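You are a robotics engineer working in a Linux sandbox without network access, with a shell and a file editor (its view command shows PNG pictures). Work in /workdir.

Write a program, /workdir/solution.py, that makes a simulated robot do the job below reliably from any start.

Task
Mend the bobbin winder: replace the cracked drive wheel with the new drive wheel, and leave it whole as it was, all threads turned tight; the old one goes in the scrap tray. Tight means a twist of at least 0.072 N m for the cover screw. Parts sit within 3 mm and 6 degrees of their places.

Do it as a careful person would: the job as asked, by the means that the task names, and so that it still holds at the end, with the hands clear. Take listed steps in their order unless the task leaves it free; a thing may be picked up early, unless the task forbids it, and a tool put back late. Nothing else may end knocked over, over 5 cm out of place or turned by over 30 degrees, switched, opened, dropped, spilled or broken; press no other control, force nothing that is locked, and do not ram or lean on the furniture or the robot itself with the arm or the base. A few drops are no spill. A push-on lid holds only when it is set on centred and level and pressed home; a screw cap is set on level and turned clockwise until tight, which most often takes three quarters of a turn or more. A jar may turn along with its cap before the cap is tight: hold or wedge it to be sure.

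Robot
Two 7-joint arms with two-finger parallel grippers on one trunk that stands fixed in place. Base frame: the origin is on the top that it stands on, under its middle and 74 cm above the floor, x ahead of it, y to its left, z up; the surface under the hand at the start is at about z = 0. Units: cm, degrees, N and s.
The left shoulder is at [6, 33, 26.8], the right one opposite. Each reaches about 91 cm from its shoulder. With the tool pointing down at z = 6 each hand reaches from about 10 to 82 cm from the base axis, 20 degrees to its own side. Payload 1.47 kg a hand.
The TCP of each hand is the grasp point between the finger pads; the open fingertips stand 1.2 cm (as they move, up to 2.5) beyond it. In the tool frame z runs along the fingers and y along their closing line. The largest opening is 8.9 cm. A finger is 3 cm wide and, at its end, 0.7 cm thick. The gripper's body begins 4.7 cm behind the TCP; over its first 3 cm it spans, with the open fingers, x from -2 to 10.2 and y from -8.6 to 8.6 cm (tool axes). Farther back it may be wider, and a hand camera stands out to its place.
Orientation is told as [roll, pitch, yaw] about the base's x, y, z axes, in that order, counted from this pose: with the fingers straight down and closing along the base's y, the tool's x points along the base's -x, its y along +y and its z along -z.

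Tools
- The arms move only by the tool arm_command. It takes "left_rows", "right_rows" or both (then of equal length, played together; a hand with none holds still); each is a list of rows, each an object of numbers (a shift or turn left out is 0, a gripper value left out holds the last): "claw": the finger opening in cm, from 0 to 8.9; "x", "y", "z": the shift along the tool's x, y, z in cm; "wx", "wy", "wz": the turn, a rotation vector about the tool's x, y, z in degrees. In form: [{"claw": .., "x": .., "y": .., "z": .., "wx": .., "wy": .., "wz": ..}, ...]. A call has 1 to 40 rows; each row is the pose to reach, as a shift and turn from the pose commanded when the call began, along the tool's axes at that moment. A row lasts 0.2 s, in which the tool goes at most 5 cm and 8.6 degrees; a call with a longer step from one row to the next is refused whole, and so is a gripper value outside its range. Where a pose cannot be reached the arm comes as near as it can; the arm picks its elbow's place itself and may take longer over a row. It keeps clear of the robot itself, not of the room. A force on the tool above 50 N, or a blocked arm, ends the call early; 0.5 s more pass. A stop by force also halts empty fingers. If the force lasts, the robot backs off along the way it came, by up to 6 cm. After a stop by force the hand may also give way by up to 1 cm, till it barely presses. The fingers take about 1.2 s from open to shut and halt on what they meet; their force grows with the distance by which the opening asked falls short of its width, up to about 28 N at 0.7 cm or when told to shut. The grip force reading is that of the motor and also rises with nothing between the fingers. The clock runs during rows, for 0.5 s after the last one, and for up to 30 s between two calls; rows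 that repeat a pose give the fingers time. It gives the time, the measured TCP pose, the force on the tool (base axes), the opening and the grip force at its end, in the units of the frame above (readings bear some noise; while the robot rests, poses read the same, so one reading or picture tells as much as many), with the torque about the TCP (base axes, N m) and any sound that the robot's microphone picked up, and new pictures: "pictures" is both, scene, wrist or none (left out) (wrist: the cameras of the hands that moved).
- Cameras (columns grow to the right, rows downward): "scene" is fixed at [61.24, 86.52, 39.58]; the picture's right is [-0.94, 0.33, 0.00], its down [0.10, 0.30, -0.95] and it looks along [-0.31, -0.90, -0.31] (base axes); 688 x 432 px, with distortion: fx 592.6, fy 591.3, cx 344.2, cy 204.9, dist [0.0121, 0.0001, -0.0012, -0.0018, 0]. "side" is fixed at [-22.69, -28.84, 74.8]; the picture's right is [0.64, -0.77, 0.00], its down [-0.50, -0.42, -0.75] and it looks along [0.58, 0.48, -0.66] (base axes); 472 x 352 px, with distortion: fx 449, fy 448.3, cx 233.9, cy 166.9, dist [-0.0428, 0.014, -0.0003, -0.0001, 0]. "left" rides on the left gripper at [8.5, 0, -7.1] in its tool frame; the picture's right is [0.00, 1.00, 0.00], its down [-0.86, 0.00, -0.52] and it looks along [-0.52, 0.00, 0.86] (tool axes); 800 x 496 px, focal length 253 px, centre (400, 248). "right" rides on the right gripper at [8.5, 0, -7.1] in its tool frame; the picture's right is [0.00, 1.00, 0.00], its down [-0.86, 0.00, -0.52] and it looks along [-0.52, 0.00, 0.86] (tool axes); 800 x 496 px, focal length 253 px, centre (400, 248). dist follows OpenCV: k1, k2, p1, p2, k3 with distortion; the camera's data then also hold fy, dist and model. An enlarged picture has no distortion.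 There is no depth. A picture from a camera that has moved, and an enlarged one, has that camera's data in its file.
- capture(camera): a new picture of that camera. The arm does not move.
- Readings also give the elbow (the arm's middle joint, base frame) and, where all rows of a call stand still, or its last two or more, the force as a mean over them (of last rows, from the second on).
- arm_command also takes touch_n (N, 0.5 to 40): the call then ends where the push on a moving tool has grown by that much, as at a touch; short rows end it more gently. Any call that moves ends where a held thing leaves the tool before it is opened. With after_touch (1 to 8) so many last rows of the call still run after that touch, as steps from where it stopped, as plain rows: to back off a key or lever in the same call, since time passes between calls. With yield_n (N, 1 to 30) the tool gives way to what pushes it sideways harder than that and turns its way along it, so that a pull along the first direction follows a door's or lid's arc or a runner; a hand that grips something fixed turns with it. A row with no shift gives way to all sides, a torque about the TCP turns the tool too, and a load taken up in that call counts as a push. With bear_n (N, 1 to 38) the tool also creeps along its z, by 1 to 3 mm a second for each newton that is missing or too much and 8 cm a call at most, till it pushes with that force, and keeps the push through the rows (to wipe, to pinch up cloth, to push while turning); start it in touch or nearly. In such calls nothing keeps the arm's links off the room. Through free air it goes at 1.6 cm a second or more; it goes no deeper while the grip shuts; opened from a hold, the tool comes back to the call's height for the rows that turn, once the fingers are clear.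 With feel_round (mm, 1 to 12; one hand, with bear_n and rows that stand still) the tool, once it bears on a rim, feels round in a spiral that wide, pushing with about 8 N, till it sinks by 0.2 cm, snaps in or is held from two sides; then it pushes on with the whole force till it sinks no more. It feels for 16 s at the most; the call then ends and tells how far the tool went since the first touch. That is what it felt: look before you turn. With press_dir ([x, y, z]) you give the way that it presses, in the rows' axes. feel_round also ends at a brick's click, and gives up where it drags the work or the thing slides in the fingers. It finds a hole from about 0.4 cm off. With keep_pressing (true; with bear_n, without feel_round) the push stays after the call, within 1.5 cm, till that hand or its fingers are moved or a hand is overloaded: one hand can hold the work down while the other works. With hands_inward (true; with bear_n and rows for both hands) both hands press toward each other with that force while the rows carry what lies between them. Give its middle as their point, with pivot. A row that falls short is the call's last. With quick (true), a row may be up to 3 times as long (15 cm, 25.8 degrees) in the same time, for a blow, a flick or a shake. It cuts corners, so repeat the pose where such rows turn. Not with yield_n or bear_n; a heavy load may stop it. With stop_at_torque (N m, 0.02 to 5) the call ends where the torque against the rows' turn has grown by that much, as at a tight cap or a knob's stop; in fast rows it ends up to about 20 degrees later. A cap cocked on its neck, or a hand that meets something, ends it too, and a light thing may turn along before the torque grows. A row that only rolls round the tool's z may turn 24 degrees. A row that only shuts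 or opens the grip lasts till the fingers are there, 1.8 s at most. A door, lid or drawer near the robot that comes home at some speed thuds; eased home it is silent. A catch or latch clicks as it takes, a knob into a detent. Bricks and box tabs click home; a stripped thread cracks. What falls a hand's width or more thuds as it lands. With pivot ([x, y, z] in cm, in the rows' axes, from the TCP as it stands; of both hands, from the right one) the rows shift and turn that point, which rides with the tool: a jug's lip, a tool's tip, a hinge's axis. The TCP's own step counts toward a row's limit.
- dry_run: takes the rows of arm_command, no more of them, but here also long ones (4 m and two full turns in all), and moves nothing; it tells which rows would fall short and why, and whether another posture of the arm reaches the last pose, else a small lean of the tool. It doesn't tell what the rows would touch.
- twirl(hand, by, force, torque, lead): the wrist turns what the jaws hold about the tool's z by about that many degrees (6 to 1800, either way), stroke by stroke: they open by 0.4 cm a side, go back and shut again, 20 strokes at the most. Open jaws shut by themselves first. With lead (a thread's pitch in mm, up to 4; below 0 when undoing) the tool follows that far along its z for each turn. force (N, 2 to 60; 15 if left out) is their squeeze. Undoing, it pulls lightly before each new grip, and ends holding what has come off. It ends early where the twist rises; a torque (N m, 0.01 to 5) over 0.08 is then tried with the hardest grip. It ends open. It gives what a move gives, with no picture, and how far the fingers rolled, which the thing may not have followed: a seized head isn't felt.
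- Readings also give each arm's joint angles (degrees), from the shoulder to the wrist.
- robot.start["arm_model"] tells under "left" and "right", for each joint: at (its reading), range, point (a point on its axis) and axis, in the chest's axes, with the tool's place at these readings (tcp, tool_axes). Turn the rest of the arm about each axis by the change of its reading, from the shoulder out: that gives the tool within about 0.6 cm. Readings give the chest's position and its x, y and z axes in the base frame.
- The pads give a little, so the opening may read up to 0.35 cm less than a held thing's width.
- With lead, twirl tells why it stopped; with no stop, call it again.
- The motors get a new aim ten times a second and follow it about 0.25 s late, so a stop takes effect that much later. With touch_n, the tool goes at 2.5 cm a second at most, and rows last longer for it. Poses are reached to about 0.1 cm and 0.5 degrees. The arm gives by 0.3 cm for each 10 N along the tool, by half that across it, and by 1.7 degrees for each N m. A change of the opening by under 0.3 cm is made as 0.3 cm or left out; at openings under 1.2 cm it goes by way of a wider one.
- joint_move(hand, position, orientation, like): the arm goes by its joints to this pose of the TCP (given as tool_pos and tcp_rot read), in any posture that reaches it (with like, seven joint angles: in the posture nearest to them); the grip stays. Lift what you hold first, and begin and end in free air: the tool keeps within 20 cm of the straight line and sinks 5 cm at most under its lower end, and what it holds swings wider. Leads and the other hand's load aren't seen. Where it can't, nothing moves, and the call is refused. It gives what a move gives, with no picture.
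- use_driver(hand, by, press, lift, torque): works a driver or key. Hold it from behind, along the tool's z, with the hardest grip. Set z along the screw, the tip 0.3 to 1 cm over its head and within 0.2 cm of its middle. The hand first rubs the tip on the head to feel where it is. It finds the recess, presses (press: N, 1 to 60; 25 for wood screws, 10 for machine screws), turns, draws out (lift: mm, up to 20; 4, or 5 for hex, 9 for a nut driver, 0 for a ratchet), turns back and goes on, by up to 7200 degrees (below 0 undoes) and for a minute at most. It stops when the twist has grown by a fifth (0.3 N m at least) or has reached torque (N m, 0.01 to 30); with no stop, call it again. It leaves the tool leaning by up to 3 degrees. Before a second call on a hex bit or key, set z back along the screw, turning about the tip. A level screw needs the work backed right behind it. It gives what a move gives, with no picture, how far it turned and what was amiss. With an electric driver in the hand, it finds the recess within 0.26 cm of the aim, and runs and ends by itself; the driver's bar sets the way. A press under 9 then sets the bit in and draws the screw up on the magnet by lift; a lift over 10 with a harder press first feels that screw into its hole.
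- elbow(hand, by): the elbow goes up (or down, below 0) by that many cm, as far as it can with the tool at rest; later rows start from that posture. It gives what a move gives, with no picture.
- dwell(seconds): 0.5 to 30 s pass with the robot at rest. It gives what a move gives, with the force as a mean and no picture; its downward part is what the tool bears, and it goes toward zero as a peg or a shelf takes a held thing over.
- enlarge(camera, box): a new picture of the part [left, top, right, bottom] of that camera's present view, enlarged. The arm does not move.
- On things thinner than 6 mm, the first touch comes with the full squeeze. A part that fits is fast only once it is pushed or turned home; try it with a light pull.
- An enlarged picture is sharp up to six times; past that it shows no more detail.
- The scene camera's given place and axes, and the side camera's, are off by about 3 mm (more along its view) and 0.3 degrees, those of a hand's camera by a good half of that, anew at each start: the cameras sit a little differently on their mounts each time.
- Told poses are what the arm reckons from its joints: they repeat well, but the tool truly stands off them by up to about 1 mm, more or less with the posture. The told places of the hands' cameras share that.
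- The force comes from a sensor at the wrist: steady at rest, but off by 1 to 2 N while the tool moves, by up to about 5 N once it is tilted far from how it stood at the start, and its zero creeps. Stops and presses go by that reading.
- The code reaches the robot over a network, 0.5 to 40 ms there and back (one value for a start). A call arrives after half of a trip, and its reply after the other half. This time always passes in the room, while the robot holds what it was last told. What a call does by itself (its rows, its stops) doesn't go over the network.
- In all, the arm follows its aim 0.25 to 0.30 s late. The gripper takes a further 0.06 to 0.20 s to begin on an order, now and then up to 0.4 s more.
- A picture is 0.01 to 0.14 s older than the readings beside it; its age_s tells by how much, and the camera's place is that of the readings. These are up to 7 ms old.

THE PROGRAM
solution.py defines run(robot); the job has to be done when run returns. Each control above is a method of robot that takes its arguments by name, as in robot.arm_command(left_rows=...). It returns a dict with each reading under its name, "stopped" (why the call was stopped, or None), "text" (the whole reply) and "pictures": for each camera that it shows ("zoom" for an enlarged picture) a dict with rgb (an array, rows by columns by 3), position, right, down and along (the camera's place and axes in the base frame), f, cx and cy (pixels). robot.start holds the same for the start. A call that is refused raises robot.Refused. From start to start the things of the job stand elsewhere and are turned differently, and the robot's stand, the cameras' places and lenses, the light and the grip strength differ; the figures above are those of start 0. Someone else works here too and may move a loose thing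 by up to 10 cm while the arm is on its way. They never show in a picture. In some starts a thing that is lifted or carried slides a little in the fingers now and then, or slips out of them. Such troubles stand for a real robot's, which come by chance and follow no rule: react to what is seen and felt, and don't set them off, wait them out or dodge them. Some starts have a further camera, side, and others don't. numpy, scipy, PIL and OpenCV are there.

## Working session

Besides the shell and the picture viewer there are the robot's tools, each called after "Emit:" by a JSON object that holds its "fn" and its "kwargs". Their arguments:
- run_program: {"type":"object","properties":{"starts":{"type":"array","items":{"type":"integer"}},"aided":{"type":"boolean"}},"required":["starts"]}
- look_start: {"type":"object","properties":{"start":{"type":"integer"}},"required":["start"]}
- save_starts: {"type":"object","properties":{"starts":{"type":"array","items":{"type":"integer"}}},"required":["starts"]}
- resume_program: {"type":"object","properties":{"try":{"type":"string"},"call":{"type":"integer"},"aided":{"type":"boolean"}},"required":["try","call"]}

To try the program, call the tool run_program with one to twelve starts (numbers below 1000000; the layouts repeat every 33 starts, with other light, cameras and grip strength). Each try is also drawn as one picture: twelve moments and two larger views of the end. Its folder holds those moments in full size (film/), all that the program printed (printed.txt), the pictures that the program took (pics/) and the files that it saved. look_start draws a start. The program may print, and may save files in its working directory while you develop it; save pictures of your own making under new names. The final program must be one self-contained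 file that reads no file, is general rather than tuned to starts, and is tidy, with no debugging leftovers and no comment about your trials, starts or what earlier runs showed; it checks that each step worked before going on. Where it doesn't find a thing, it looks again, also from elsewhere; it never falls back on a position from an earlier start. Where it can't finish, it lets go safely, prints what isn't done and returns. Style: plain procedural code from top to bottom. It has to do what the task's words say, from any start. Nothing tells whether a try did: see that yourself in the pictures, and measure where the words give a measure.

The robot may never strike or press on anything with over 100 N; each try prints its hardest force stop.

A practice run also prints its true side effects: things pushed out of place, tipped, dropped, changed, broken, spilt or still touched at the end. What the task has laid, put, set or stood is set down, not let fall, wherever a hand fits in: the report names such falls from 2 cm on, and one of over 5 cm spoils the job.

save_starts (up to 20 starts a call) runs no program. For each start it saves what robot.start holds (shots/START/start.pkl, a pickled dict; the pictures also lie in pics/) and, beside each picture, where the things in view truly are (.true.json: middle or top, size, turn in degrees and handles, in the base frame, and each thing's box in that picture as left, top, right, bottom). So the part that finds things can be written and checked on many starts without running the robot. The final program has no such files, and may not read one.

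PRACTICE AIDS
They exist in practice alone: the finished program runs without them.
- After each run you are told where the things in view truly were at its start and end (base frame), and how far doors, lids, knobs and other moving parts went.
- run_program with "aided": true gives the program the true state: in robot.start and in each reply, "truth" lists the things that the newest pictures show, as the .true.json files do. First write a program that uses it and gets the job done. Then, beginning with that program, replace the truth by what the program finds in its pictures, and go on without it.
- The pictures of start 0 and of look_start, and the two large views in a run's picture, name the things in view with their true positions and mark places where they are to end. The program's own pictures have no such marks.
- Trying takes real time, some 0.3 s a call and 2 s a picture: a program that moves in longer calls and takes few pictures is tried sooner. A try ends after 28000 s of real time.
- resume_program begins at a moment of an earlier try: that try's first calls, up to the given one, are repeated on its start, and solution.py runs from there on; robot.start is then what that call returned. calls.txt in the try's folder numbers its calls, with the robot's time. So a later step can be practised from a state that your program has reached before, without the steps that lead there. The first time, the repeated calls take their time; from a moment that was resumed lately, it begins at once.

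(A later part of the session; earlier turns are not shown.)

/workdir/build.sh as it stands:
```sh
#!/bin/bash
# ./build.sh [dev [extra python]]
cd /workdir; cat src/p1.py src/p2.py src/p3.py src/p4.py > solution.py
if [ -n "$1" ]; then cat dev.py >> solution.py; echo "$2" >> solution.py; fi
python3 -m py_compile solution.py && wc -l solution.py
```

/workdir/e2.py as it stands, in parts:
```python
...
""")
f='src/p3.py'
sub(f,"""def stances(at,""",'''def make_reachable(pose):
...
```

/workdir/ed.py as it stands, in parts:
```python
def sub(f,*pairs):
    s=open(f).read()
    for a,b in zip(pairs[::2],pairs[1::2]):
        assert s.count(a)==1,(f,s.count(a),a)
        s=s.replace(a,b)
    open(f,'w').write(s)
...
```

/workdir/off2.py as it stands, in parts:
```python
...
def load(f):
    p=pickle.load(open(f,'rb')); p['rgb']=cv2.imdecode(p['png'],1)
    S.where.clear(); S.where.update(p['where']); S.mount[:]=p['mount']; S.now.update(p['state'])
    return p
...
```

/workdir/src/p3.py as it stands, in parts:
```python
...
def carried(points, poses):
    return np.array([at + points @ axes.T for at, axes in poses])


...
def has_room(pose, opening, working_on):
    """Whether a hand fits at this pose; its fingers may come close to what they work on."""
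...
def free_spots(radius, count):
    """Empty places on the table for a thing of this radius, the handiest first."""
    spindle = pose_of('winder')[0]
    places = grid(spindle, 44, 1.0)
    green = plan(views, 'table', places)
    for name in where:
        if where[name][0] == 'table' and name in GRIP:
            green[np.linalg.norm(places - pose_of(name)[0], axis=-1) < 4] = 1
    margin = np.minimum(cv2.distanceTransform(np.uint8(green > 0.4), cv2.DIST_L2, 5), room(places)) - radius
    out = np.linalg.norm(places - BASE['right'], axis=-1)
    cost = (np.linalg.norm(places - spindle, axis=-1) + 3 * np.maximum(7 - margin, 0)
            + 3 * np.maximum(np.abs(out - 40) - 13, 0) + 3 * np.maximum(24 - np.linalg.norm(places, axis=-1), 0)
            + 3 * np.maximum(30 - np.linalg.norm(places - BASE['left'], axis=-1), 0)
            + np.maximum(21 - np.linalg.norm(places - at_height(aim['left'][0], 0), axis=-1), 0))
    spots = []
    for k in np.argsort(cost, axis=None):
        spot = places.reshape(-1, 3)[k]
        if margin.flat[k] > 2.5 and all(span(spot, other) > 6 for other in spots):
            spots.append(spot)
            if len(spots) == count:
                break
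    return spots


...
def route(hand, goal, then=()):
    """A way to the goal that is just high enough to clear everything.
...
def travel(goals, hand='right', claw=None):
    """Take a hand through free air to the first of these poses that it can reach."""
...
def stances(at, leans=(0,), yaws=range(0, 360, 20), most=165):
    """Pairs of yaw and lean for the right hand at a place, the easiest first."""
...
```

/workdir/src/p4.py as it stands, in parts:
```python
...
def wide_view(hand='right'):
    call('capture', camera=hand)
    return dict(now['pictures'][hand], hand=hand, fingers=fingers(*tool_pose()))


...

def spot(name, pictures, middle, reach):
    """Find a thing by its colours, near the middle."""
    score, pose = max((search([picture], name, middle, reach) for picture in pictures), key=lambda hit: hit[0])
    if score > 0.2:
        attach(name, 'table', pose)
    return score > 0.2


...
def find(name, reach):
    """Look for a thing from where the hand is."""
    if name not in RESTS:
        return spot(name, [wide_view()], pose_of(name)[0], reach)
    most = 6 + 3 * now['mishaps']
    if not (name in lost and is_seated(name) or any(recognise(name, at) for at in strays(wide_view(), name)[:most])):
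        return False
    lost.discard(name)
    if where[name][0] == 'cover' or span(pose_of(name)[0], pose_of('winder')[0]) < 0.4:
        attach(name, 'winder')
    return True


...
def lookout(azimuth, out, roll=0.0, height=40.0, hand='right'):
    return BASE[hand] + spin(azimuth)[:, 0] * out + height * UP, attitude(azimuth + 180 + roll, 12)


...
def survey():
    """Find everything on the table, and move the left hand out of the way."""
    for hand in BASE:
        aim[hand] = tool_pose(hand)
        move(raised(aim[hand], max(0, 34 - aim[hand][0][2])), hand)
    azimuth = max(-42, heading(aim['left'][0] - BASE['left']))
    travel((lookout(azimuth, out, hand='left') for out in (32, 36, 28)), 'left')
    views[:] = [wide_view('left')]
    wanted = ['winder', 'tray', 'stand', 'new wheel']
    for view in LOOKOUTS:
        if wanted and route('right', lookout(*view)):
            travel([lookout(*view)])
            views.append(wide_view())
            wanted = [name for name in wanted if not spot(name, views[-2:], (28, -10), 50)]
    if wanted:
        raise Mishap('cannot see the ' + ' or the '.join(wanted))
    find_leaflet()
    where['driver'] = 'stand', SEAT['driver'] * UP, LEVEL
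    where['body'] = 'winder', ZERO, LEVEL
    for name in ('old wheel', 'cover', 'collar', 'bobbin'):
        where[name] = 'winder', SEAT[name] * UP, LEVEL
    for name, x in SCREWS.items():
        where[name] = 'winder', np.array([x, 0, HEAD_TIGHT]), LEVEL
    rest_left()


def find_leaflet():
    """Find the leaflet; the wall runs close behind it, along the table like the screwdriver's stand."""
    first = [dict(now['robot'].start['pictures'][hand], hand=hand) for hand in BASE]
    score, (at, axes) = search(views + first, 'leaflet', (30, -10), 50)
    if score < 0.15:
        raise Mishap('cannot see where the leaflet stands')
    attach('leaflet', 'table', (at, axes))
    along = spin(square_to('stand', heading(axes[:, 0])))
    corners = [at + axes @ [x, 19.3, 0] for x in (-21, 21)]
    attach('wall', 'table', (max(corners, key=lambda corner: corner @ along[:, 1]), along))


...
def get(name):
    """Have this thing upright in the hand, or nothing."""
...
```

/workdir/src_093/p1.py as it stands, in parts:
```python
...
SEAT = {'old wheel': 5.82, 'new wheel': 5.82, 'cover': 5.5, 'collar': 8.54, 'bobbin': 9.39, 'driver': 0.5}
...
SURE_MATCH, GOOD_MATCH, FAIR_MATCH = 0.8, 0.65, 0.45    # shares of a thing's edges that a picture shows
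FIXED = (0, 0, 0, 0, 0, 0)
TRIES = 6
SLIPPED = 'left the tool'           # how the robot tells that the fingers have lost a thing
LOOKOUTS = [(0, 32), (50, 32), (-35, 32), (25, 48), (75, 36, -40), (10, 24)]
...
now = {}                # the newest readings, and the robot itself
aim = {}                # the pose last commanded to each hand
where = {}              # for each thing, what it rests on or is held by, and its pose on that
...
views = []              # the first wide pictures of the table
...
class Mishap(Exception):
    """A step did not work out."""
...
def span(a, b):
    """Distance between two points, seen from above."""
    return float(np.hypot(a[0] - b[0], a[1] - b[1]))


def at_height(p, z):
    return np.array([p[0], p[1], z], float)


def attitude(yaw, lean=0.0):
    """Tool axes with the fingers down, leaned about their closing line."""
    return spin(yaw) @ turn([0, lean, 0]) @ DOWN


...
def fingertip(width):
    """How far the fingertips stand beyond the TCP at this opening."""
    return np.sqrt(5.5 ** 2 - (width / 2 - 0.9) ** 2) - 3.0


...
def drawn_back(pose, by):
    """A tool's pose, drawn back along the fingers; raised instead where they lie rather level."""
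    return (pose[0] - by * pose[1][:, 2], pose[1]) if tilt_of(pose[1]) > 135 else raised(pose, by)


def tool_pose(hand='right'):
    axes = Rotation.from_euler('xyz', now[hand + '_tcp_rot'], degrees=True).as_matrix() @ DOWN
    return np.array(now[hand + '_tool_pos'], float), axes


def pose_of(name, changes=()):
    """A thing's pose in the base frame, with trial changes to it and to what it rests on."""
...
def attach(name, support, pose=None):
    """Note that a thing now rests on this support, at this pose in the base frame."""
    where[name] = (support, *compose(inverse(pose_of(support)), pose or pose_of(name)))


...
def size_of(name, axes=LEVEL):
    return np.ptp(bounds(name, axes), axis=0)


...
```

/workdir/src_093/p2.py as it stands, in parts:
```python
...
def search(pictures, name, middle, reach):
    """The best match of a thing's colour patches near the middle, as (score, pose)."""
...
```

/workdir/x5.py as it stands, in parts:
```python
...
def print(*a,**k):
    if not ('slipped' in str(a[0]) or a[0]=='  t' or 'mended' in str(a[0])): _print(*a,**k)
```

```bash
cd /workdir && cp solution.py solution_095.py && rm -rf src_095 && cp -r src src_095 && head -40 runs/095_start198/calls.txt | cut -c1-170; ls runs/095_start198/pics | head -30
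```

```text
1 0.8 s arm_command
2 1.6 s arm_command
3 1.6 s dry_run
4 4.0 s arm_command
5 4.1 s capture
6 4.1 s dry_run
7 4.1 s dry_run
8 6.8 s arm_command
9 6.8 s capture
10 12.3 s dry_run
11 13.9 s arm_command
12 14.2 s dry_run
13 14.3 s dry_run
14 14.7 s dry_run
15 14.9 s dry_run
16 15.2 s dry_run
17 15.4 s dry_run
18 15.8 s dry_run
19 16.0 s dry_run
20 16.3 s dry_run
21 16.5 s dry_run
22 16.9 s dry_run
23 17.1 s dry_run
24 17.4 s dry_run
25 17.8 s dry_run
26 18.0 s dry_run
27 18.3 s dry_run
28 18.5 s dry_run
29 19.3 s arm_command
30 20.0 s arm_command
31 20.9 s elbow
32 21.2 s dry_run
33 21.4 s dry_run
34 21.7 s dry_run
35 21.9 s dry_run
36 22.2 s dry_run
37 22.4 s dry_run
38 22.8 s dry_run
39 23.0 s dry_run
40 23.4 s dry_run
000_left.json
000_left.png
000_right.json
000_right.png
000_scene.json
000_scene.png
000_side.json
000_side.png
005_left.json
005_left.png
010_right.json
010_right.png
```

View /workdir/runs/095_start198/film.png

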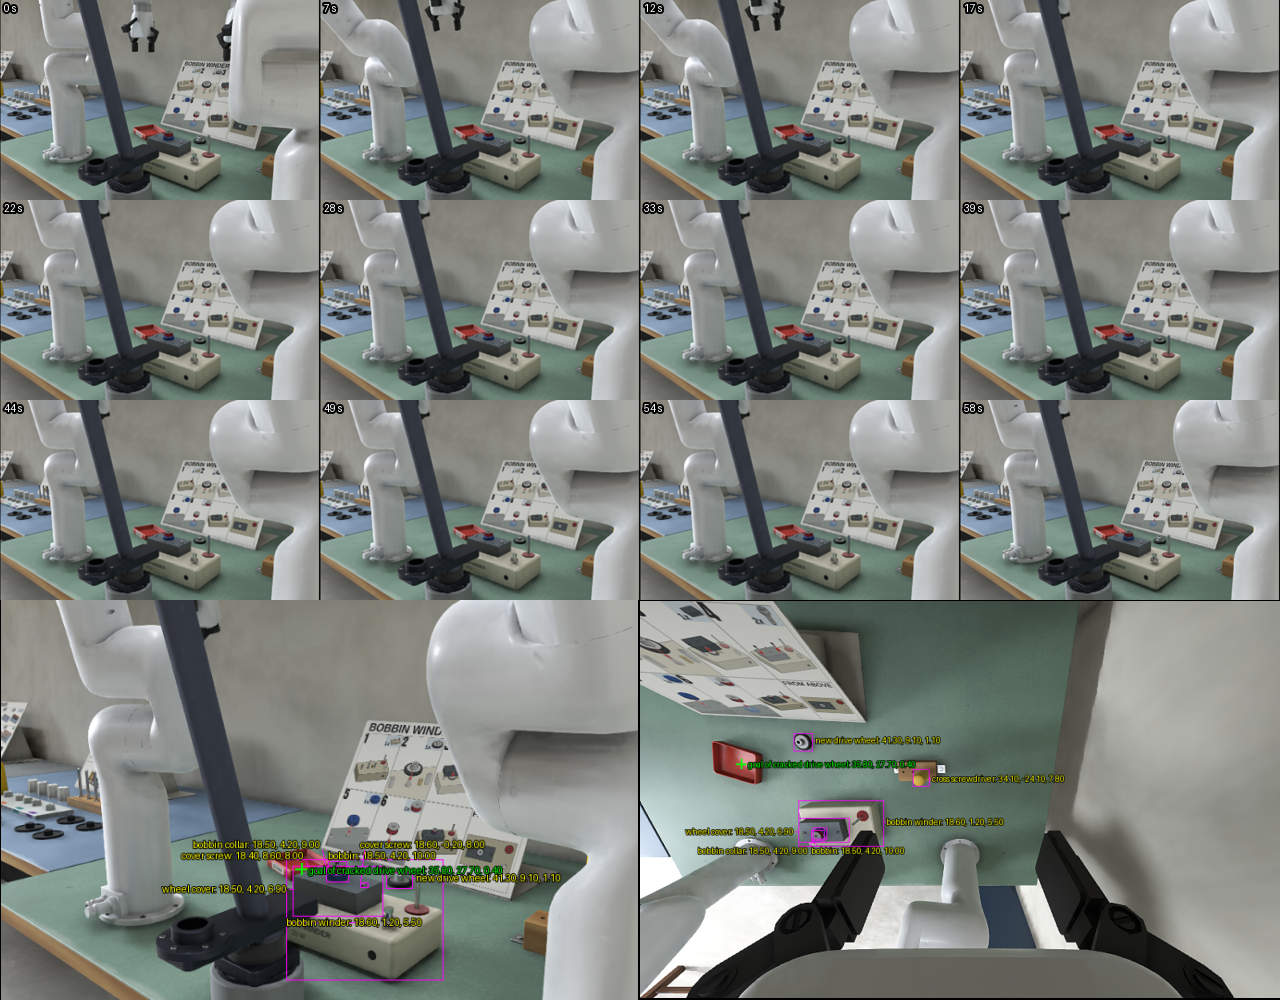

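View /workdir/runs/095_start200/film.png

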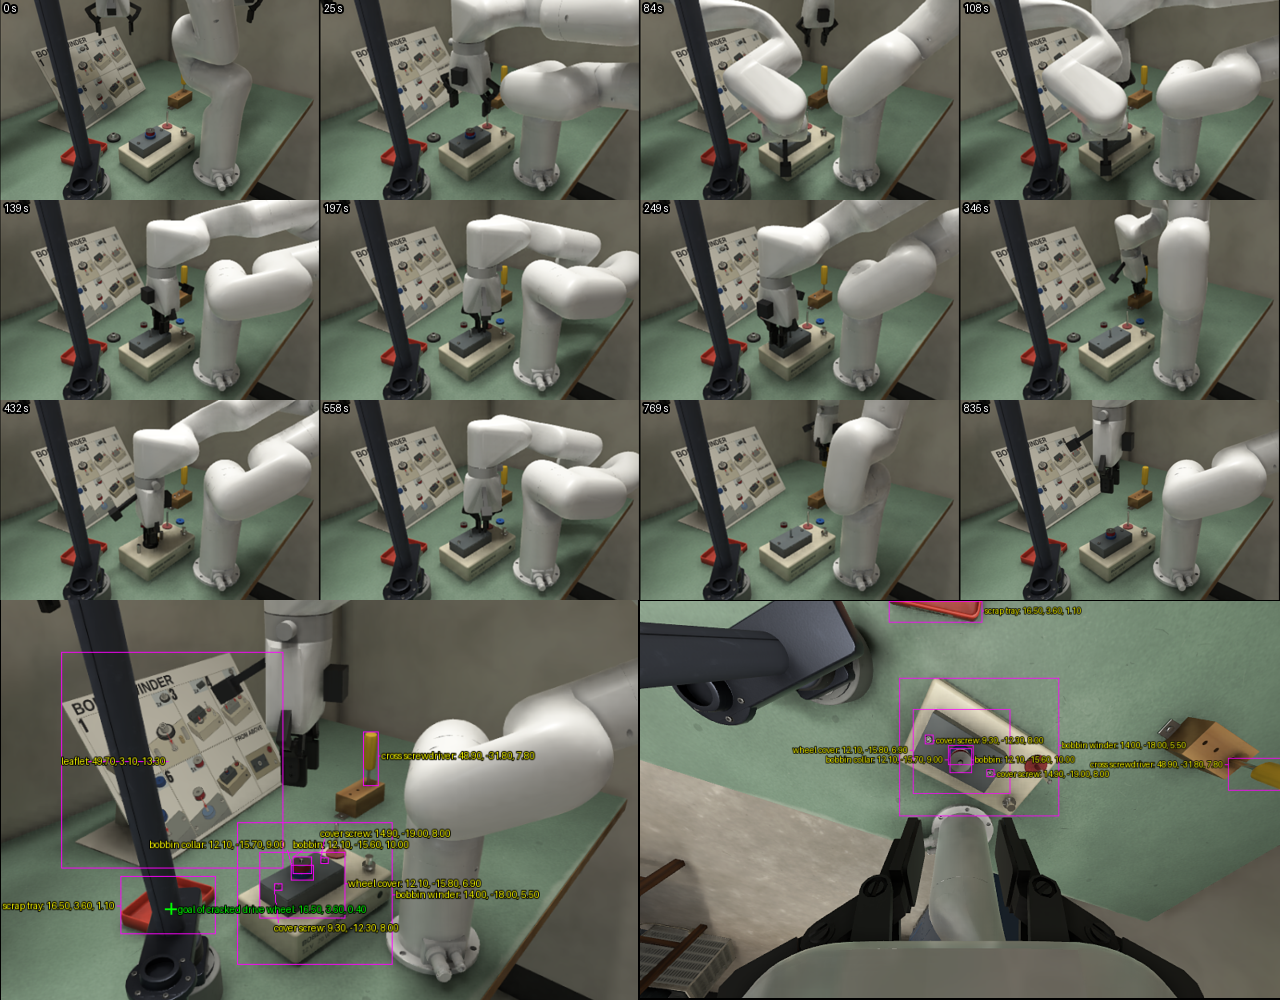

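```bash
cd /workdir && python3 - <<'E'
import glob, json, numpy as np, cv2
best=[]
for f in sorted(glob.glob('runs/095_start200/pics/*zoom*.json')):
    j=json.load(open(f)); j=j.get('camera',j) if isinstance(j.get('camera',0),dict) else j
    p=np.array(j['position']); 
    if np.hypot(p[0]-16.5,p[1]-3.5)<12: best.append(f)
print(best)
ims=[cv2.resize(cv2.imread(f.replace('.json','.png')),(400,248)) for f in best[:3]]
cv2.imwrite('/tmp/v.png',np.hstack(ims))
E
./build.sh dev "STOP_AT = 2"
```

```text
['runs/095_start200/pics/019_zoom.json', 'runs/095_start200/pics/020_zoom.json', 'runs/095_start200/pics/035_zoom.json', 'runs/095_start200/pics/194_zoom.json', 'runs/095_start200/pics/241_zoom.json', 'runs/095_start200/pics/329_zoom.json', 'runs/095_start200/pics/333_zoom.json', 'runs/095_start200/pics/401_zoom.json', 'runs/095_start200/pics/404_zoom.json', 'runs/095_start200/pics/409_zoom.json', 'runs/095_start200/pics/412_zoom.json', 'runs/095_start200/pics/491_zoom.json', 'runs/095_start200/pics/570_zoom.json', 'runs/095_start200/pics/572_zoom.json', 'runs/095_start200/pics/610_zoom.json', 'runs/095_start200/pics/614_zoom.json', 'runs/095_start200/pics/621_zoom.json', 'runs/095_start200/pics/626_zoom.json', 'runs/095_start200/pics/634_zoom.json', 'runs/095_start200/pics/650_zoom.json', 'runs/095_start200/pics/654_zoom.json', 'runs/095_start200/pics/660_zoom.json']
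2102 solution.py
```

View /tmp/v.png

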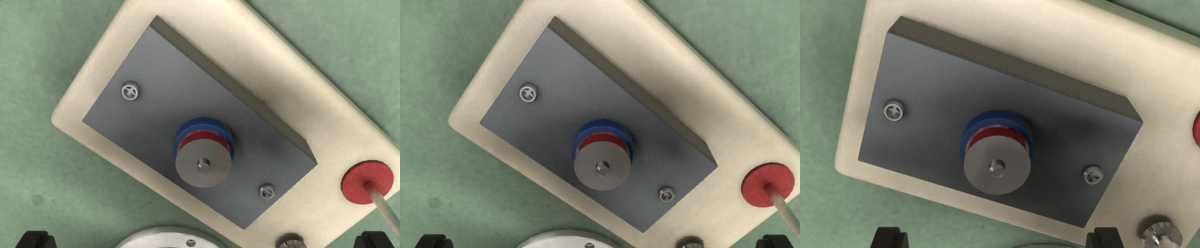

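Emit:
{"fn": "resume_program", "kwargs": {"try": "095_start198", "call": 0}}

```text
refused: call: 1 to 130 in that try
```

```bash
cd /workdir && python3 - <<'E'
import glob, numpy as np, cv2, os
fs=[f for f in sorted(glob.glob('runs/095_start200/pics/*.png')) if 333<int(os.path.basename(f)[:3])<385]
print([os.path.basename(f) for f in fs])
ims=[cv2.resize(cv2.imread(f),(320,198)) for f in fs[:8]]
ims+=[ims[0]*0]*(8-len(ims))
cv2.imwrite('/tmp/v.png',np.vstack([np.hstack(ims[:4]),np.hstack(ims[4:])]))
E
./build.sh dev ""
```

```text
['345_zoom.png', '349_zoom.png', '356_zoom.png', '360_zoom.png', '372_zoom.png', '376_zoom.png', '381_zoom.png', '384_zoom.png']
2102 solution.py
```

View /tmp/v.png

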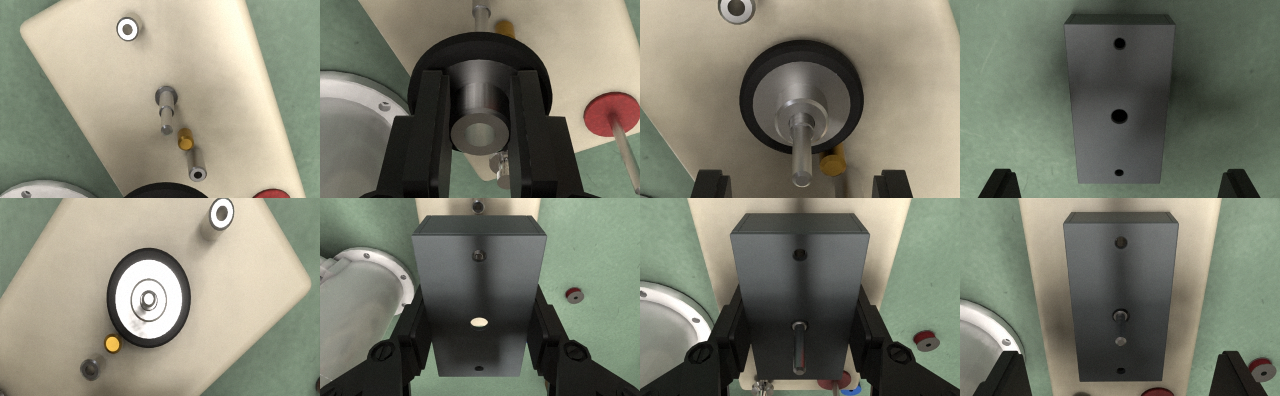

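Emit:
{"fn": "run_program", "kwargs": {"starts": [198]}}

```text
start 198: the program ran to its end; ended at 66 s after 140 calls; force stops 0; side effects: none; picture: runs/096_start198/film.png
truly, at the start (base frame, cm): bobbin winder middle [18.6, 1.2, 5.5], turned -88.0 degrees; new drive wheel middle [41.3, 9.1, 1.1], turned -4.0 degrees; wheel cover middle [18.5, 4.2, 6.9], turned -88.0 degrees; bobbin middle [18.5, 4.2, 10.0], turned -88.0 degrees; cover screw middle [18.4, 8.6, 8.0], turned -88.0 degrees; cover screw middle [18.6, -0.2, 8.0], turned -88.0 degrees; bobbin collar middle [18.5, 4.2, 9.0], turned -88.0 degrees; scrap top [35.8, 27.7, 0.4], turned -109.0 degrees; leaflet middle [56.7, 11.9, 13.3], turned -93.0 degrees; cross screwdriver middle [34.1, -24.1, 7.8], turned -90.0 degrees; scrap tray middle [35.8, 27.7, 1.1], turned -109.0 degrees
truly, at the end (base frame, cm): bobbin winder middle [18.6, 1.2, 5.5], turned -88.0 degrees; new drive wheel middle [41.3, 9.1, 1.1], turned -4.0 degrees; wheel cover middle [18.5, 4.2, 6.9], turned -88.0 degrees; bobbin middle [18.5, 4.2, 10.0], turned -88.0 degrees; cover screw middle [18.4, 8.6, 8.0], turned -88.0 degrees; cover screw middle [18.6, -0.2, 8.0], turned -88.0 degrees; bobbin collar middle [18.5, 4.2, 9.0], turned -88.0 degrees; scrap top [35.8, 27.7, 0.4], turned -109.0 degrees; cross screwdriver middle [34.1, -24.1, 7.8], turned -90.0 degrees
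Trying again: the hand cannot get at the winder.
  t 15.3 step 1
Trying again: the hand cannot get at the winder.
  t 23.5 step 1
Trying again: the hand cannot get at the winder.
  t 31.7 step 1
Trying again: the hand cannot get at the winder.
  t 39.7 step 1
Trying again: the hand cannot get at the winder.
  t 47.7 step 1
Stopped: the hand cannot get at the winder. Not done: measure the winder; take the bobbin off; pull the collar off; take the first screw out; take the second screw out; take the cover off; lay the cracked wheel in the scrap tray; fit the new wheel; put the cover on; put the second screw in; put the first screw in; run the first screw in; run the second screw in; tighten the first screw; tighten the second screw; put the screwdriver back; put the collar on; press the collar home; put the bobbin on.
t 66.3 cpu 40
```

```bash
cd /workdir && python3 -c "
import cv2; cv2.imwrite('/tmp/v.png', cv2.resize(cv2.imread('runs/095_start200/pics/329_zoom.png'),(320,198)))"; head -42 runs/096_start198/log.txt | cut -c1-230; echo; head -24 runs/093_start165/log.txt | cut -c1-200
```

```text
   0.0 #0 STEP None survey ()
   0.8 #1     l 1  [48.29, 43.16, 33.99] [0.0, 0.0, 0.0] F [0.0, 0.0, 0.1] T 0.0 w 8.88 el 56 J7 164   
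   1.6 #2     r 1  [46.31, -2.38, 33.98] [0.1, -0.1, -0.1] F [-0.4, -0.6, -0.1] T 0.01 w 8.88 el 56 J7 -142   
   4.0 #4     l 9 {'quick': True} [37.12, 40.5, 40.0] [0.3, 12.0, -166.7] F [-0.2, 0.0, 0.0] T 0.01 w 8.88 el 53 J7 3   
   6.8 #8     r 10 {'quick': True} [37.98, -32.98, 39.99] [0.2, 11.9, 179.9] F [0.1, -0.1, -0.2] T 0.01 w 8.88 el 53 J7 -4   
   6.8 #9   search winder 001_wide 0.21 [48.08 28.28  0.  ] 176
   6.8 #9   search winder 002_wide 0.17 [18.59  3.81  0.  ] -84
   6.8 #9   search tray 001_wide 0.88 [35.76 27.69  0.  ] 72
   6.8 #9   search tray 002_wide 0.28 [35.76 26.21  0.  ] 72
   6.8 #9   search stand 001_wide 0.68 [ 34.1  -23.72   0.  ] -88
   6.8 #9   search stand 002_wide 0.55 [ 34.48 -24.48   0.  ] -88
   6.8 #9   search new wheel 001_wide 0.95 [41.2  9.2  0. ] 0
   6.8 #9   search new wheel 002_wide 0.69 [41.6  9.2  0. ] 0
   6.8 #9   search leaflet 004_wide 0.65 [47. 12.  0.] -93
  15.3 #11     l 5 {'quick': True} [39.67, 61.32, 42.03] [0.2, 12.2, -139.6] F [0.1, -0.3, 0.1] T 0.01 w 0.0 el 56 J7 5   
  15.3 #11 STEP None calibrate ()
  15.3 #12       unreachable [('r', 19)] [48.08 28.28 18.  ] -120 (row 15: the arm is stretched; short by 4.3 cm and 3.0 degrees; no clear posture reaches t
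  15.3 #13       unreachable [('r', 19)] [48.08 28.28 18.  ] -140 (row 15: the arm is stretched; short by 2.6 cm and 1.0 degrees; no clear posture reaches t
  15.3 #14       unreachable [('r', 19)] [48.08 28.28 18.  ] -100 (row 15: the arm is stretched; short by 5.0 cm and 5.0 degrees; no clear posture reaches t
  15.3 #15       unreachable [('r', 19)] [48.08 28.28 18.  ] -160 (row 15: the arm is stretched; short by 3.4 cm and 1.0 degrees; no clear posture reaches t
  15.3 #16       unreachable [('r', 19)] [48.08 28.28 18.  ] -80 (row 15: the arm is stretched; short by 5.2 cm and 6.0 degrees; no clear posture reaches t
  15.3 #17       unreachable [('r', 19)] [48.08 28.28 18.  ] -180 (row 15: the arm is stretched; short by 3.5 cm and 0.0 degrees; no clear posture reaches t
  15.3 #18       unreachable [('r', 19)] [48.08 28.28 18.  ] -60 (row 14: the arm is stretched; short by 1.3 cm and 2.0 degrees; no clear posture reaches t
  15.3 #19       unreachable [('r', 19)] [48.08 28.28 18.  ] -200 (row 15: the arm is stretched; short by 4.1 cm and 1.0 degrees; no clear posture reaches t
  15.3 #20       unreachable [('r', 19)] [48.08 28.28 18.  ] -40 (row 14: the arm is stretched; short by 1.0 cm and 2.0 degrees; no clear posture reaches t
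  15.3 #21       unreachable [('r', 19)] [48.08 28.28 18.  ] -220 (row 15: the arm is stretched; short by 4.3 cm and 2.0 degrees; no clear posture reaches t
  15.3 #22       unreachable [('r', 19)] [48.08 28.28 18.  ] -20 (row 14: the arm is stretched; short by 1.3 cm and 3.0 degrees; no clear posture reaches t
  15.3 #23       unreachable [('r', 19)] [48.08 28.28 18.  ] -240 (row 14: the arm is stretched; short by 0.5 cm and 0.0 degrees; no clear posture reaches t
  15.3 #24       unreachable [('r', 19)] [48.08 28.28 18.  ] 0 (row 14: the arm is stretched; short by 1.3 cm and 3.0 degrees; no clear posture reaches t
  15.3 #25       unreachable [('r', 19)] [48.08 28.28 18.  ] -260 (row 14: the arm is stretched; short by 2.4 cm and 2.0 degrees; no clear posture reaches t
  15.3 #26       unreachable [('r', 19)] [48.08 28.28 18.  ] 20 (row 14: the arm is stretched; short by 0.9 cm and 2.0 degrees; no clear posture reaches t
  15.3 #27       unreachable [('r', 19)] [48.08 28.28 18.  ] 80 (row 14: the arm is stretched; short by 2.6 cm and 3.0 degrees; no clear posture reaches t
  15.3 #28       unreachable [('r', 19)] [48.08 28.28 18.  ] 40 (row 15: the arm is stretched; short by 5.0 cm and 13.0 degrees; no clear posture reaches 
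  15.3 #28 MISHAP <run_path>.Cramped: the hand cannot get at the winder
  15.3 #30    truth []
  21.9 #31     r 1  [37.99, -32.96, 40.03] [0.1, 11.9, -179.9] F [0.0, -0.7, -0.3] T 0.02 w 8.88 el 53 J7 -4   
  22.6 #32     r 1 {'touch_n': 10} [37.99, -32.96, 40.03] [0.1, 11.9, -179.9] F [0.0, -0.7, -0.1] T 0.02 w 8.88 el 53 J7 -4   
  23.5 #33     elbow [-8.2, -30.59, 52.81]
  23.5 #34       unreachable [('r', 19)] [48.08 28.28 18.  ] -120 (row 15: the arm is stretched; short by 4.3 cm and 3.0 degrees; no clear posture reaches t
  23.5 #35       unreachable [('r', 19)] [48.08 28.28 18.  ] -140 (row 15: the arm is stretched; short by 2.6 cm and 1.0 degrees; no clear posture reaches t
  23.5 #36       unreachable [('r', 19)] [48.08 28.28 18.  ] -100 (row 15: the arm is stretched; short by 5.2 cm and 6.0 degrees; no clear posture reaches t
  23.5 #37       unreachable [('r', 19)] [48.08 28.28 18.  ] -160 (row 15: the arm is stretched; short by 3.5 cm and 1.0 degrees; no clear posture reaches t

   0.0 #0 STEP None survey ()
   0.8 #1     l 1  [37.1, 27.61, 34.02] [-0.1, -0.1, -0.1] F [0.0, -0.1, 0.0] T 0.0 w 8.89 el 53 J7 -152   
   1.6 #2     r 1  [46.23, -1.83, 34.0] [0.0, -0.1, 0.0] F [0.2, -0.1, 0.0] T 0.0 w 8.89 el 55 J7 -141   
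   4.2 #4     l 9 {'quick': True} [37.58, 27.5, 40.03] [0.1, 12.2, 170.3] F [-0.3, 0.1, -0.3] T 0.01 w 8.89 el 53 J7 -2   
   6.8 #8     r 10 {'quick': True} [37.93, -33.01, 39.92] [-0.1, 12.0, 179.8] F [0.5, -0.2, 0.3] T 0.0 w 8.89 el 53 J7 -4   
   6.8 #9   search winder 001_wide 0.38 [19.21  4.43  0.  ] -92
   6.8 #9   search winder 002_wide 0.23 [18.59  4.43  0.  ] -88
   6.8 #9   search tray 001_wide 0.89 [35.76 28.06  0.  ] 72
   6.8 #9   search tray 002_wide 0.54 [36.13 28.43  0.  ] 72
   6.8 #9   search stand 001_wide 0.55 [ 34.1  -23.33   0.  ] -96
   6.8 #9   search stand 002_wide 0.52 [ 34.48 -24.1    0.  ] -88
   6.8 #9   search new wheel 001_wide 0.99 [41.4  9.4  0. ] 0
   6.8 #9   search new wheel 002_wide 0.93 [41.4  9.2  0. ] 0
   6.8 #9   search leaflet 004_wide 0.53 [47. 13.  0.] -93
  16.0 #11     l 8 {'quick': True} [39.8, 61.16, 42.05] [0.0, 12.0, -140.1] F [0.0, 0.0, -0.2] T 0.0 w 0.0 el 56 J7 6   
  16.0 #11         OFF [ 0.09 -0.12  0.05] [-0.02 -0.    0.1 ]
  16.0 #11 STEP None calibrate ()
  19.3 #14     r 9 {'quick': True} [19.28, 4.4, 18.0] [-0.2, -0.2, -100.0] F [-0.2, -0.4, 0.2] T 0.0 w 8.89 el 56 J7 -19   
  19.3 #15   fit 005_winder [0. 0. 0.] {'winder': 0.0, 'body': 0.12, 'old wheel': 0.0, 'cover': 0.24, 'collar': 0.29, 'bobbin': 0.24, 'first screw': 0.16, 'second screw': 0.04, 'all': 0.18, 'count': 9
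  19.3 #15   fit 005_winder [0.  0.5 0. ] {'winder': 0.0, 'body': 0.21, 'old wheel': 0.0, 'cover': 0.12, 'collar': 0.19, 'bobbin': 0.31, 'first screw': 0.16, 'second screw': 0.15, 'all': 0.17, 'count'
  19.3 #15   fit 005_winder [ 0.  -0.5  0. ] {'winder': 0.0, 'body': 0.11, 'old wheel': 0.0, 'cover': 0.27, 'collar': 0.25, 'bobbin': 0.19, 'first screw': 0.49, 'second screw': 0.17, 'all': 0.23, 'cou
  19.3 #15   fit 005_winder [0.5 0.  0. ] {'winder': 0.4, 'body': 0.1, 'old wheel': 0.0, 'cover': 0.16, 'collar': 0.35, 'bobbin': 0.2, 'first screw': 0.08, 'second screw': 0.01, 'all': 0.18, 'count': 
  19.3 #15   fit 005_winder [-0.5  0.   0. ] {'winder': 0.43, 'body': 0.23, 'old wheel': 0.0, 'cover': 0.27, 'collar': 0.47, 'bobbin': 0.38, 'first screw': 0.58, 'second screw': 0.39, 'all': 0.38, 'co
  19.3 #15   fit 005_winder [0.5 0.5 0. ] {'winder': 0.55, 'body': 0.21, 'old wheel': 0.0, 'cover': 0.14, 'collar': 0.28, 'bobbin': 0.3, 'first screw': 0.06, 'second screw': 0.15, 'all': 0.22, 'count'
```

View /tmp/v.png

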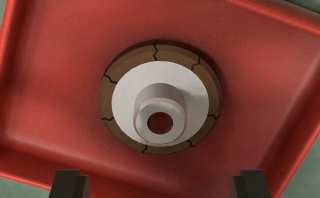

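```bash
cd /workdir && cat > t8.py <<'E'
import glob, pickle, re, numpy as np, collections, os
T=collections.defaultdict(list); F=collections.defaultdict(list); B=collections.defaultdict(list)
for d in sorted(glob.glob('runs/0[89]*_start*')):
    sts=sorted(glob.glob(d+'/step*.state'))
    if not os.path.exists(d+'/step06.state') or not os.path.exists(d+'/step00.state'): continue
    w=pickle.load(open(d+'/step06.state','rb'))['where']; best={}
    for l in open(d+'/log.txt'):
        if 'calibrate' in l: break
        m=re.search(r'search (.*) (\d+)_wide (\S+) \[\s*(\S+)\s+(\S+)',l)
        if m:
            n=m[1]; s=float(m[3]); p=np.array([float(m[4]),float(m[5])])
            ok=np.linalg.norm(p-w[n][1][:2])<3.5
            (T if ok else F)[n].append((s,d[5:],m[2])); best[n]=max(best.get(n,0),s)
    for n in best: B[n].append(best[n])
for n in B:
    print(n,len(B[n]),'best',np.sort(B[n])[:14],np.median(B[n]),'\n   false',sorted(F[n],reverse=True)[:6])
E
python3 t8.py; sed -n 1,60p off2.py
```

```text
winder 69 best [0.27 0.27 0.28 0.29 0.33 0.35 0.36 0.38 0.39 0.39 0.42 0.42 0.45 0.45] 0.6 
   false [(0.21, '088_start143', '001'), (0.2, '093_start171', '001'), (0.2, '092_start176', '001'), (0.2, '090_start176', '001'), (0.16, '080_start156', '002'), (0.15, '093_start166', '001')]
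tray 69 best [0.68 0.72 0.74 0.75 0.77 0.77 0.77 0.78 0.78 0.79 0.79 0.8  0.8  0.8 ] 0.84 
   false [(0.17, '093_start166', '002')]
stand 69 best [0.42 0.44 0.46 0.47 0.51 0.52 0.53 0.53 0.53 0.53 0.54 0.54 0.54 0.54] 0.56 
   false [(0.02, '093_start211', '001'), (0.02, '090_start178', '001'), (0.0, '094_start194', '001'), (0.0, '094_start193', '001'), (0.0, '094_start192', '001'), (0.0, '094_start191', '001')]
new wheel 69 best [0.21 0.37 0.39 0.44 0.54 0.55 0.57 0.57 0.59 0.63 0.67 0.68 0.7  0.78] 0.93 
   false [(1.0, '086_start103', '002'), (0.99, '086_start147', '002'), (0.99, '086_start136', '002'), (0.89, '086_start109', '002'), (0.88, '086_start129', '002'), (0.82, '086_start96', '002')]
leaflet 69 best [0.38 0.4  0.4  0.41 0.42 0.42 0.43 0.43 0.43 0.43 0.44 0.44 0.45 0.45] 0.49 
   false []
"""offline helpers for the dev layer's pkl files"""
import pickle, cv2, numpy as np, importlib.util, os, sys, glob
src=''.join(open(f'/workdir/src/p{i}.py').read() for i in (1,2,3,4))
import types; S=types.ModuleType('S'); exec(compile(src,'S','exec'),S.__dict__)
np.set_printoptions(precision=2, suppress=True, linewidth=200)
def load(f):
    p=pickle.load(open(f,'rb')); p['rgb']=cv2.imdecode(p['png'],1)
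    S.where.clear(); S.where.update(p['where']); S.mount[:]=p['mount']; S.now.update(p['state'])
    return p
def overlay(p,names,changes=(),scale=1):
    im=cv2.resize(p['rgb'][...,::-1].copy(),None,fx=scale,fy=scale,interpolation=cv2.INTER_CUBIC)
    cam=S.camera(p); names=[n for n in names if n in S.SHAPE]
    if names:
        pts,_,_=S.outlines(names,cam['eye'],changes)
        solids=[s for n in S.where if n in S.SHAPE for s in S.SHAPE[n](*S.pose_of(n,changes))]
        ok=S.visible(solids+p['fingers'],pts,cam)
        for x,y in S.project(cam,pts[ok]): cv2.circle(im,(int(round((x+.5)*scale-.5)),int(round((y+.5)*scale-.5))),1,(255,0,255),-1)
    return im
def truth(p,key): return [t for t in p.get('truth') or [] if key in t['name'] and 'centre' in t]
def sheet(ims,out,cols=2,w=640):
    ims=[cv2.resize(i,(w,int(i.shape[0]*w/i.shape[1])),interpolation=cv2.INTER_AREA) for i in ims]
    h=max(i.shape[0] for i in ims); ims=[cv2.copyMakeBorder(i,0,h-i.shape[0],0,0,0) for i in ims]
    while len(ims)%cols: ims.append(0*ims[0])
    cv2.imwrite(out,np.vstack([np.hstack(ims[i:i+cols]) for i in range(0,len(ims),cols)]))
```

```bash
cd /workdir && python3 - <<'E'
from off2 import *
st=pickle.load(open('runs/093_start168/step04.state','rb'))
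f=sorted(glob.glob('runs/093_start168/0*_collar.pkl'))[0]; p=load(f)
S.where.clear(); S.where.update(st['where']); S.aim.update(st['aim']); S.now['mishaps']=0
S.reachable=lambda *a: True
print(f, S.aim['right'][0], S.tool_pose()[0], S.aim['left'][0])
at=S.pose_of('first screw')[0]
_k=S.keeps_apart
def k(points,way):
    gaps = np.linalg.norm(S.carried(points, [S.aim['right'], *way]) - S.aim['left'][0] - 7 * S.UP, axis=-1).min(1); print('   gaps',gaps, [round(w[0][2],1) for w in way]); return _k(points,way)
S.keeps_apart=k
for yaw,_ in S.stances(at)[:3]:
    pose=(S.at_height(at,S.COVER_TOP+S.fingertip(2)),S.attitude(yaw))
    print(yaw,S.has_room(pose,2,'winder'), bool(S.route('right',S.drawn_back(pose,3.5),[pose])))
E
sed -i "s/runs\/0\[89\]\*_start\*/runs\/0[89][0-57-9]_start*/" t8.py; python3 t8.py | grep -A1 "^new"
```

```text
runs/093_start168/012_collar.pkl [23.21  5.89  7.97] [23.18  5.85  8.02] [31.98 18.03 41.99]
   gaps [18.61 12.43 12.43 13.78 16.15 19.14 22.52 26.07 26.07 26.6 ] [np.float64(16.0), np.float64(16.0), np.float64(16.0), np.float64(16.0), np.float64(16.0), np.float64(16.0), np.float64(16.0), np.float64(16.0), np.float64(14.4)]
   gaps [18.61 12.43 12.43 16.33 20.64 25.14 25.36 26.93 29.45 26.07 26.07 26.6 ] [np.float64(16.0), np.float64(16.0), np.float64(16.0), np.float64(16.0), np.float64(16.0), np.float64(16.0), np.float64(16.0), np.float64(16.0), np.float64(16.0), np.float64(16.0), np.float64(14.4)]
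220 True False
   gaps [18.61 12.43 12.43 13.73 16.12 19.21 22.49 26.07 26.07 26.6 ] [np.float64(16.0), np.float64(16.0), np.float64(16.0), np.float64(16.0), np.float64(16.0), np.float64(16.0), np.float64(16.0), np.float64(16.0), np.float64(14.4)]
   gaps [18.61 12.43 12.43 16.33 20.64 25.14 25.34 26.84 29.45 26.07 26.07 26.6 ] [np.float64(16.0), np.float64(16.0), np.float64(16.0), np.float64(16.0), np.float64(16.0), np.float64(16.0), np.float64(16.0), np.float64(16.0), np.float64(16.0), np.float64(16.0), np.float64(14.4)]
200 True False
   gaps [18.61 12.43 12.43 13.81 16.1  19.16 22.58 26.07 26.07 26.6 ] [np.float64(16.0), np.float64(16.0), np.float64(16.0), np.float64(16.0), np.float64(16.0), np.float64(16.0), np.float64(16.0), np.float64(16.0), np.float64(14.4)]
   gaps [18.61 12.43 12.43 16.33 20.64 25.14 25.41 26.85 29.45 26.07 26.07 26.6 ] [np.float64(16.0), np.float64(16.0), np.float64(16.0), np.float64(16.0), np.float64(16.0), np.float64(16.0), np.float64(16.0), np.float64(16.0), np.float64(16.0), np.float64(16.0), np.float64(14.4)]
240 True False
new wheel 61 best [0.21 0.37 0.39 0.44 0.54 0.55 0.57 0.59 0.63 0.67 0.68 0.7  0.78 0.79] 0.95 
   false [(0.2, '080_start155', '001'), (0.18, '080_start157', '001'), (0.16, '080_start138', '001'), (0.13, '080_start148', '001'), (0.12, '080_start142', '002'), (0.02, '093_start171', '001')]
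```

```bash
cd /workdir && cat > t9.py <<'E'
from off2 import *
seen=set()
for d in sorted(glob.glob('runs/0[89][0-57-9]_start*'),reverse=True):
    n=int(d.split('start')[1])%33
    fs=sorted(glob.glob(d+'/0*_collar.pkl'))
    if n in seen or not os.path.exists(d+'/step04.state') or not os.path.exists(d+'/step00.state') or not fs: continue
    seen.add(n); st=pickle.load(open(d+'/step04.state','rb'))
    S.views[:]=[load(f) for f in sorted(glob.glob(d+'/00[12]_wide.pkl'))]
    S.where.clear(); S.where.update(st['where']); S.aim.update(st['aim'])
    out=[]
    for k in ('bobbin','collar'): S.where[k]=('winder',S.SEAT[k]*S.UP,S.LEVEL)
    for k in ('bobbin','collar','cover'):
        sp=S.free_spots(max(2.2,.55*S.size_of(k).max()),1)[0]; S.attach(k,'table',(sp,S.LEVEL)); out.append((round(sp[0]),round(sp[1]),round(S.span(sp,S.aim['left'][0]))))
    print(n,*out)
E
python3 t9.py | sort -n > /tmp/a.txt
python3 - <<'E'
from ed import sub, func
sub('src/p3.py', """            + np.maximum(21 - np.linalg.norm(places - at_height(aim['left'][0], 0), axis=-1), 0))
""", """            + 3 * np.maximum(20 - np.linalg.norm(places - at_height(aim['left'][0], 0), axis=-1), 0))
""")
E
python3 t9.py | sort -n > /tmp/b.txt; wc -l /tmp/a.txt; diff /tmp/a.txt /tmp/b.txt
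```

```text
32 /tmp/a.txt
4c4
< 3 (39, -4, 23) (23, 6, 15) (41, -42, 61)
---
> 3 (39, -4, 23) (44, -9, 30) (41, -42, 61)
9c9
< 8 (34, -32, 44) (32, -2, 18) (54, -48, 60)
---
> 8 (34, -32, 44) (31, -4, 20) (54, -48, 60)
15c15
< 14 (24, 3, 16) (29, -21, 28) (37, -41, 45)
---
> 14 (29, -21, 28) (37, -36, 40) (29, -49, 54)
31c31
< 31 (37, -20, 38) (28, -3, 21) (41, -49, 67)
---
> 31 (37, -20, 38) (27, -2, 20) (41, -49, 67)
```

```bash
cd /workdir && python3 - <<'E'
from ed import sub, func
sub('src/p4.py', '''def spot(name, pictures, middle, reach):
    """Find a thing by its colours, near the middle."""
    score, pose = max((search([picture], name, middle, reach) for picture in pictures), key=lambda hit: hit[0])
    if score > 0.2:
        attach(name, 'table', pose)
    return score > 0.2
''', '''def spot(name, picture, middle, reach, least=FAINT_SIGN):
    """Find a thing near the middle, if its colours score more than the least. Returns the higher of the two."""
    score, pose = search([picture], name, middle, reach)
    if score > least:
        attach(name, 'table', pose)
    return max(score, least)
''', '''        return spot(name, [wide_view()], pose_of(name)[0], reach)
''', '''        return spot(name, wide_view(), pose_of(name)[0], reach) > FAINT_SIGN
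''', '''    wanted = ['winder', 'tray', 'stand', 'new wheel']
    for view in LOOKOUTS:
        if wanted and route('right', lookout(*view)):
            travel([lookout(*view)])
            views.append(wide_view())
            wanted = [name for name in wanted if not spot(name, views[-2:], (28, -10), 50)]
    if wanted:
        raise Mishap('cannot see the ' + ' or the '.join(wanted))
''', '''    scores = {name: spot(name, views[0], *WORKPLACE) for name in ('winder', 'tray', 'stand', 'new wheel')}
    for pose in (lookout(*view) for view in LOOKOUTS if view[1] < 40):     # close in, as the wall is not known yet
        if route('right', pose):
            travel([pose])
            views.append(wide_view())
            scores = {name: spot(name, views[-1], *WORKPLACE, score) for name, score in scores.items()}
            if min(scores.values()) > CLEAR_SIGN:
                break
    unseen = [name for name in scores if scores[name] <= FAINT_SIGN]
    if unseen:
        raise Mishap('cannot see the ' + ' or the '.join(unseen))
''', "search(views + first, 'leaflet', (30, -10), 50)", "search(views + first, 'leaflet', *WORKPLACE)")
sub('src/p1.py', '''FIXED = (0, 0, 0, 0, 0, 0)
''', '''CLEAR_SIGN, FAINT_SIGN = 0.35, 0.2  # how well a picture shows a thing's colours
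WORKPLACE = (28, -10), 50           # the middle and the radius of the part of the table that is searched
FIXED = (0, 0, 0, 0, 0, 0)
''')
E
grep -n "spot(" src/*.py | cut -c1-140; awk 'length>120' src/*.py; grep -n "WORKPLACE\|_SIGN" src/p1.py; ./build.sh dev ""
```

```text
src/p4.py:63:def spot(name, picture, middle, reach, least=FAINT_SIGN):
src/p4.py:172:        return spot(name, wide_view(), pose_of(name)[0], reach) > FAINT_SIGN
src/p4.py:294:    scores = {name: spot(name, views[0], *WORKPLACE) for name in ('winder', 'tray', 'stand', 'new wheel')}
src/p4.py:299:            scores = {name: spot(name, views[-1], *WORKPLACE, score) for name, score in scores.items()}
35:CLEAR_SIGN, FAINT_SIGN = 0.35, 0.2  # how well a picture shows a thing's colours
36:WORKPLACE = (28, -10), 50           # the middle and the radius of the part of the table that is searched
2107 solution.py
```

```bash
cd /workdir && grep STEP runs/086_start103/log.txt | head -7 | cut -c1-80; ./build.sh dev "CLEAR_SIGN = 2"
```

```text
   0.0 #0 STEP None survey ()
  12.6 #11 STEP None calibrate ()
  25.3 #25 STEP bobbin park ()
  84.3 #79 STEP collar park ()
 188.0 #203 STEP new wheel trip ()
 350.0 #317 STEP driver trip ()
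 462.1 #472 STEP None final ()
2107 solution.py
```

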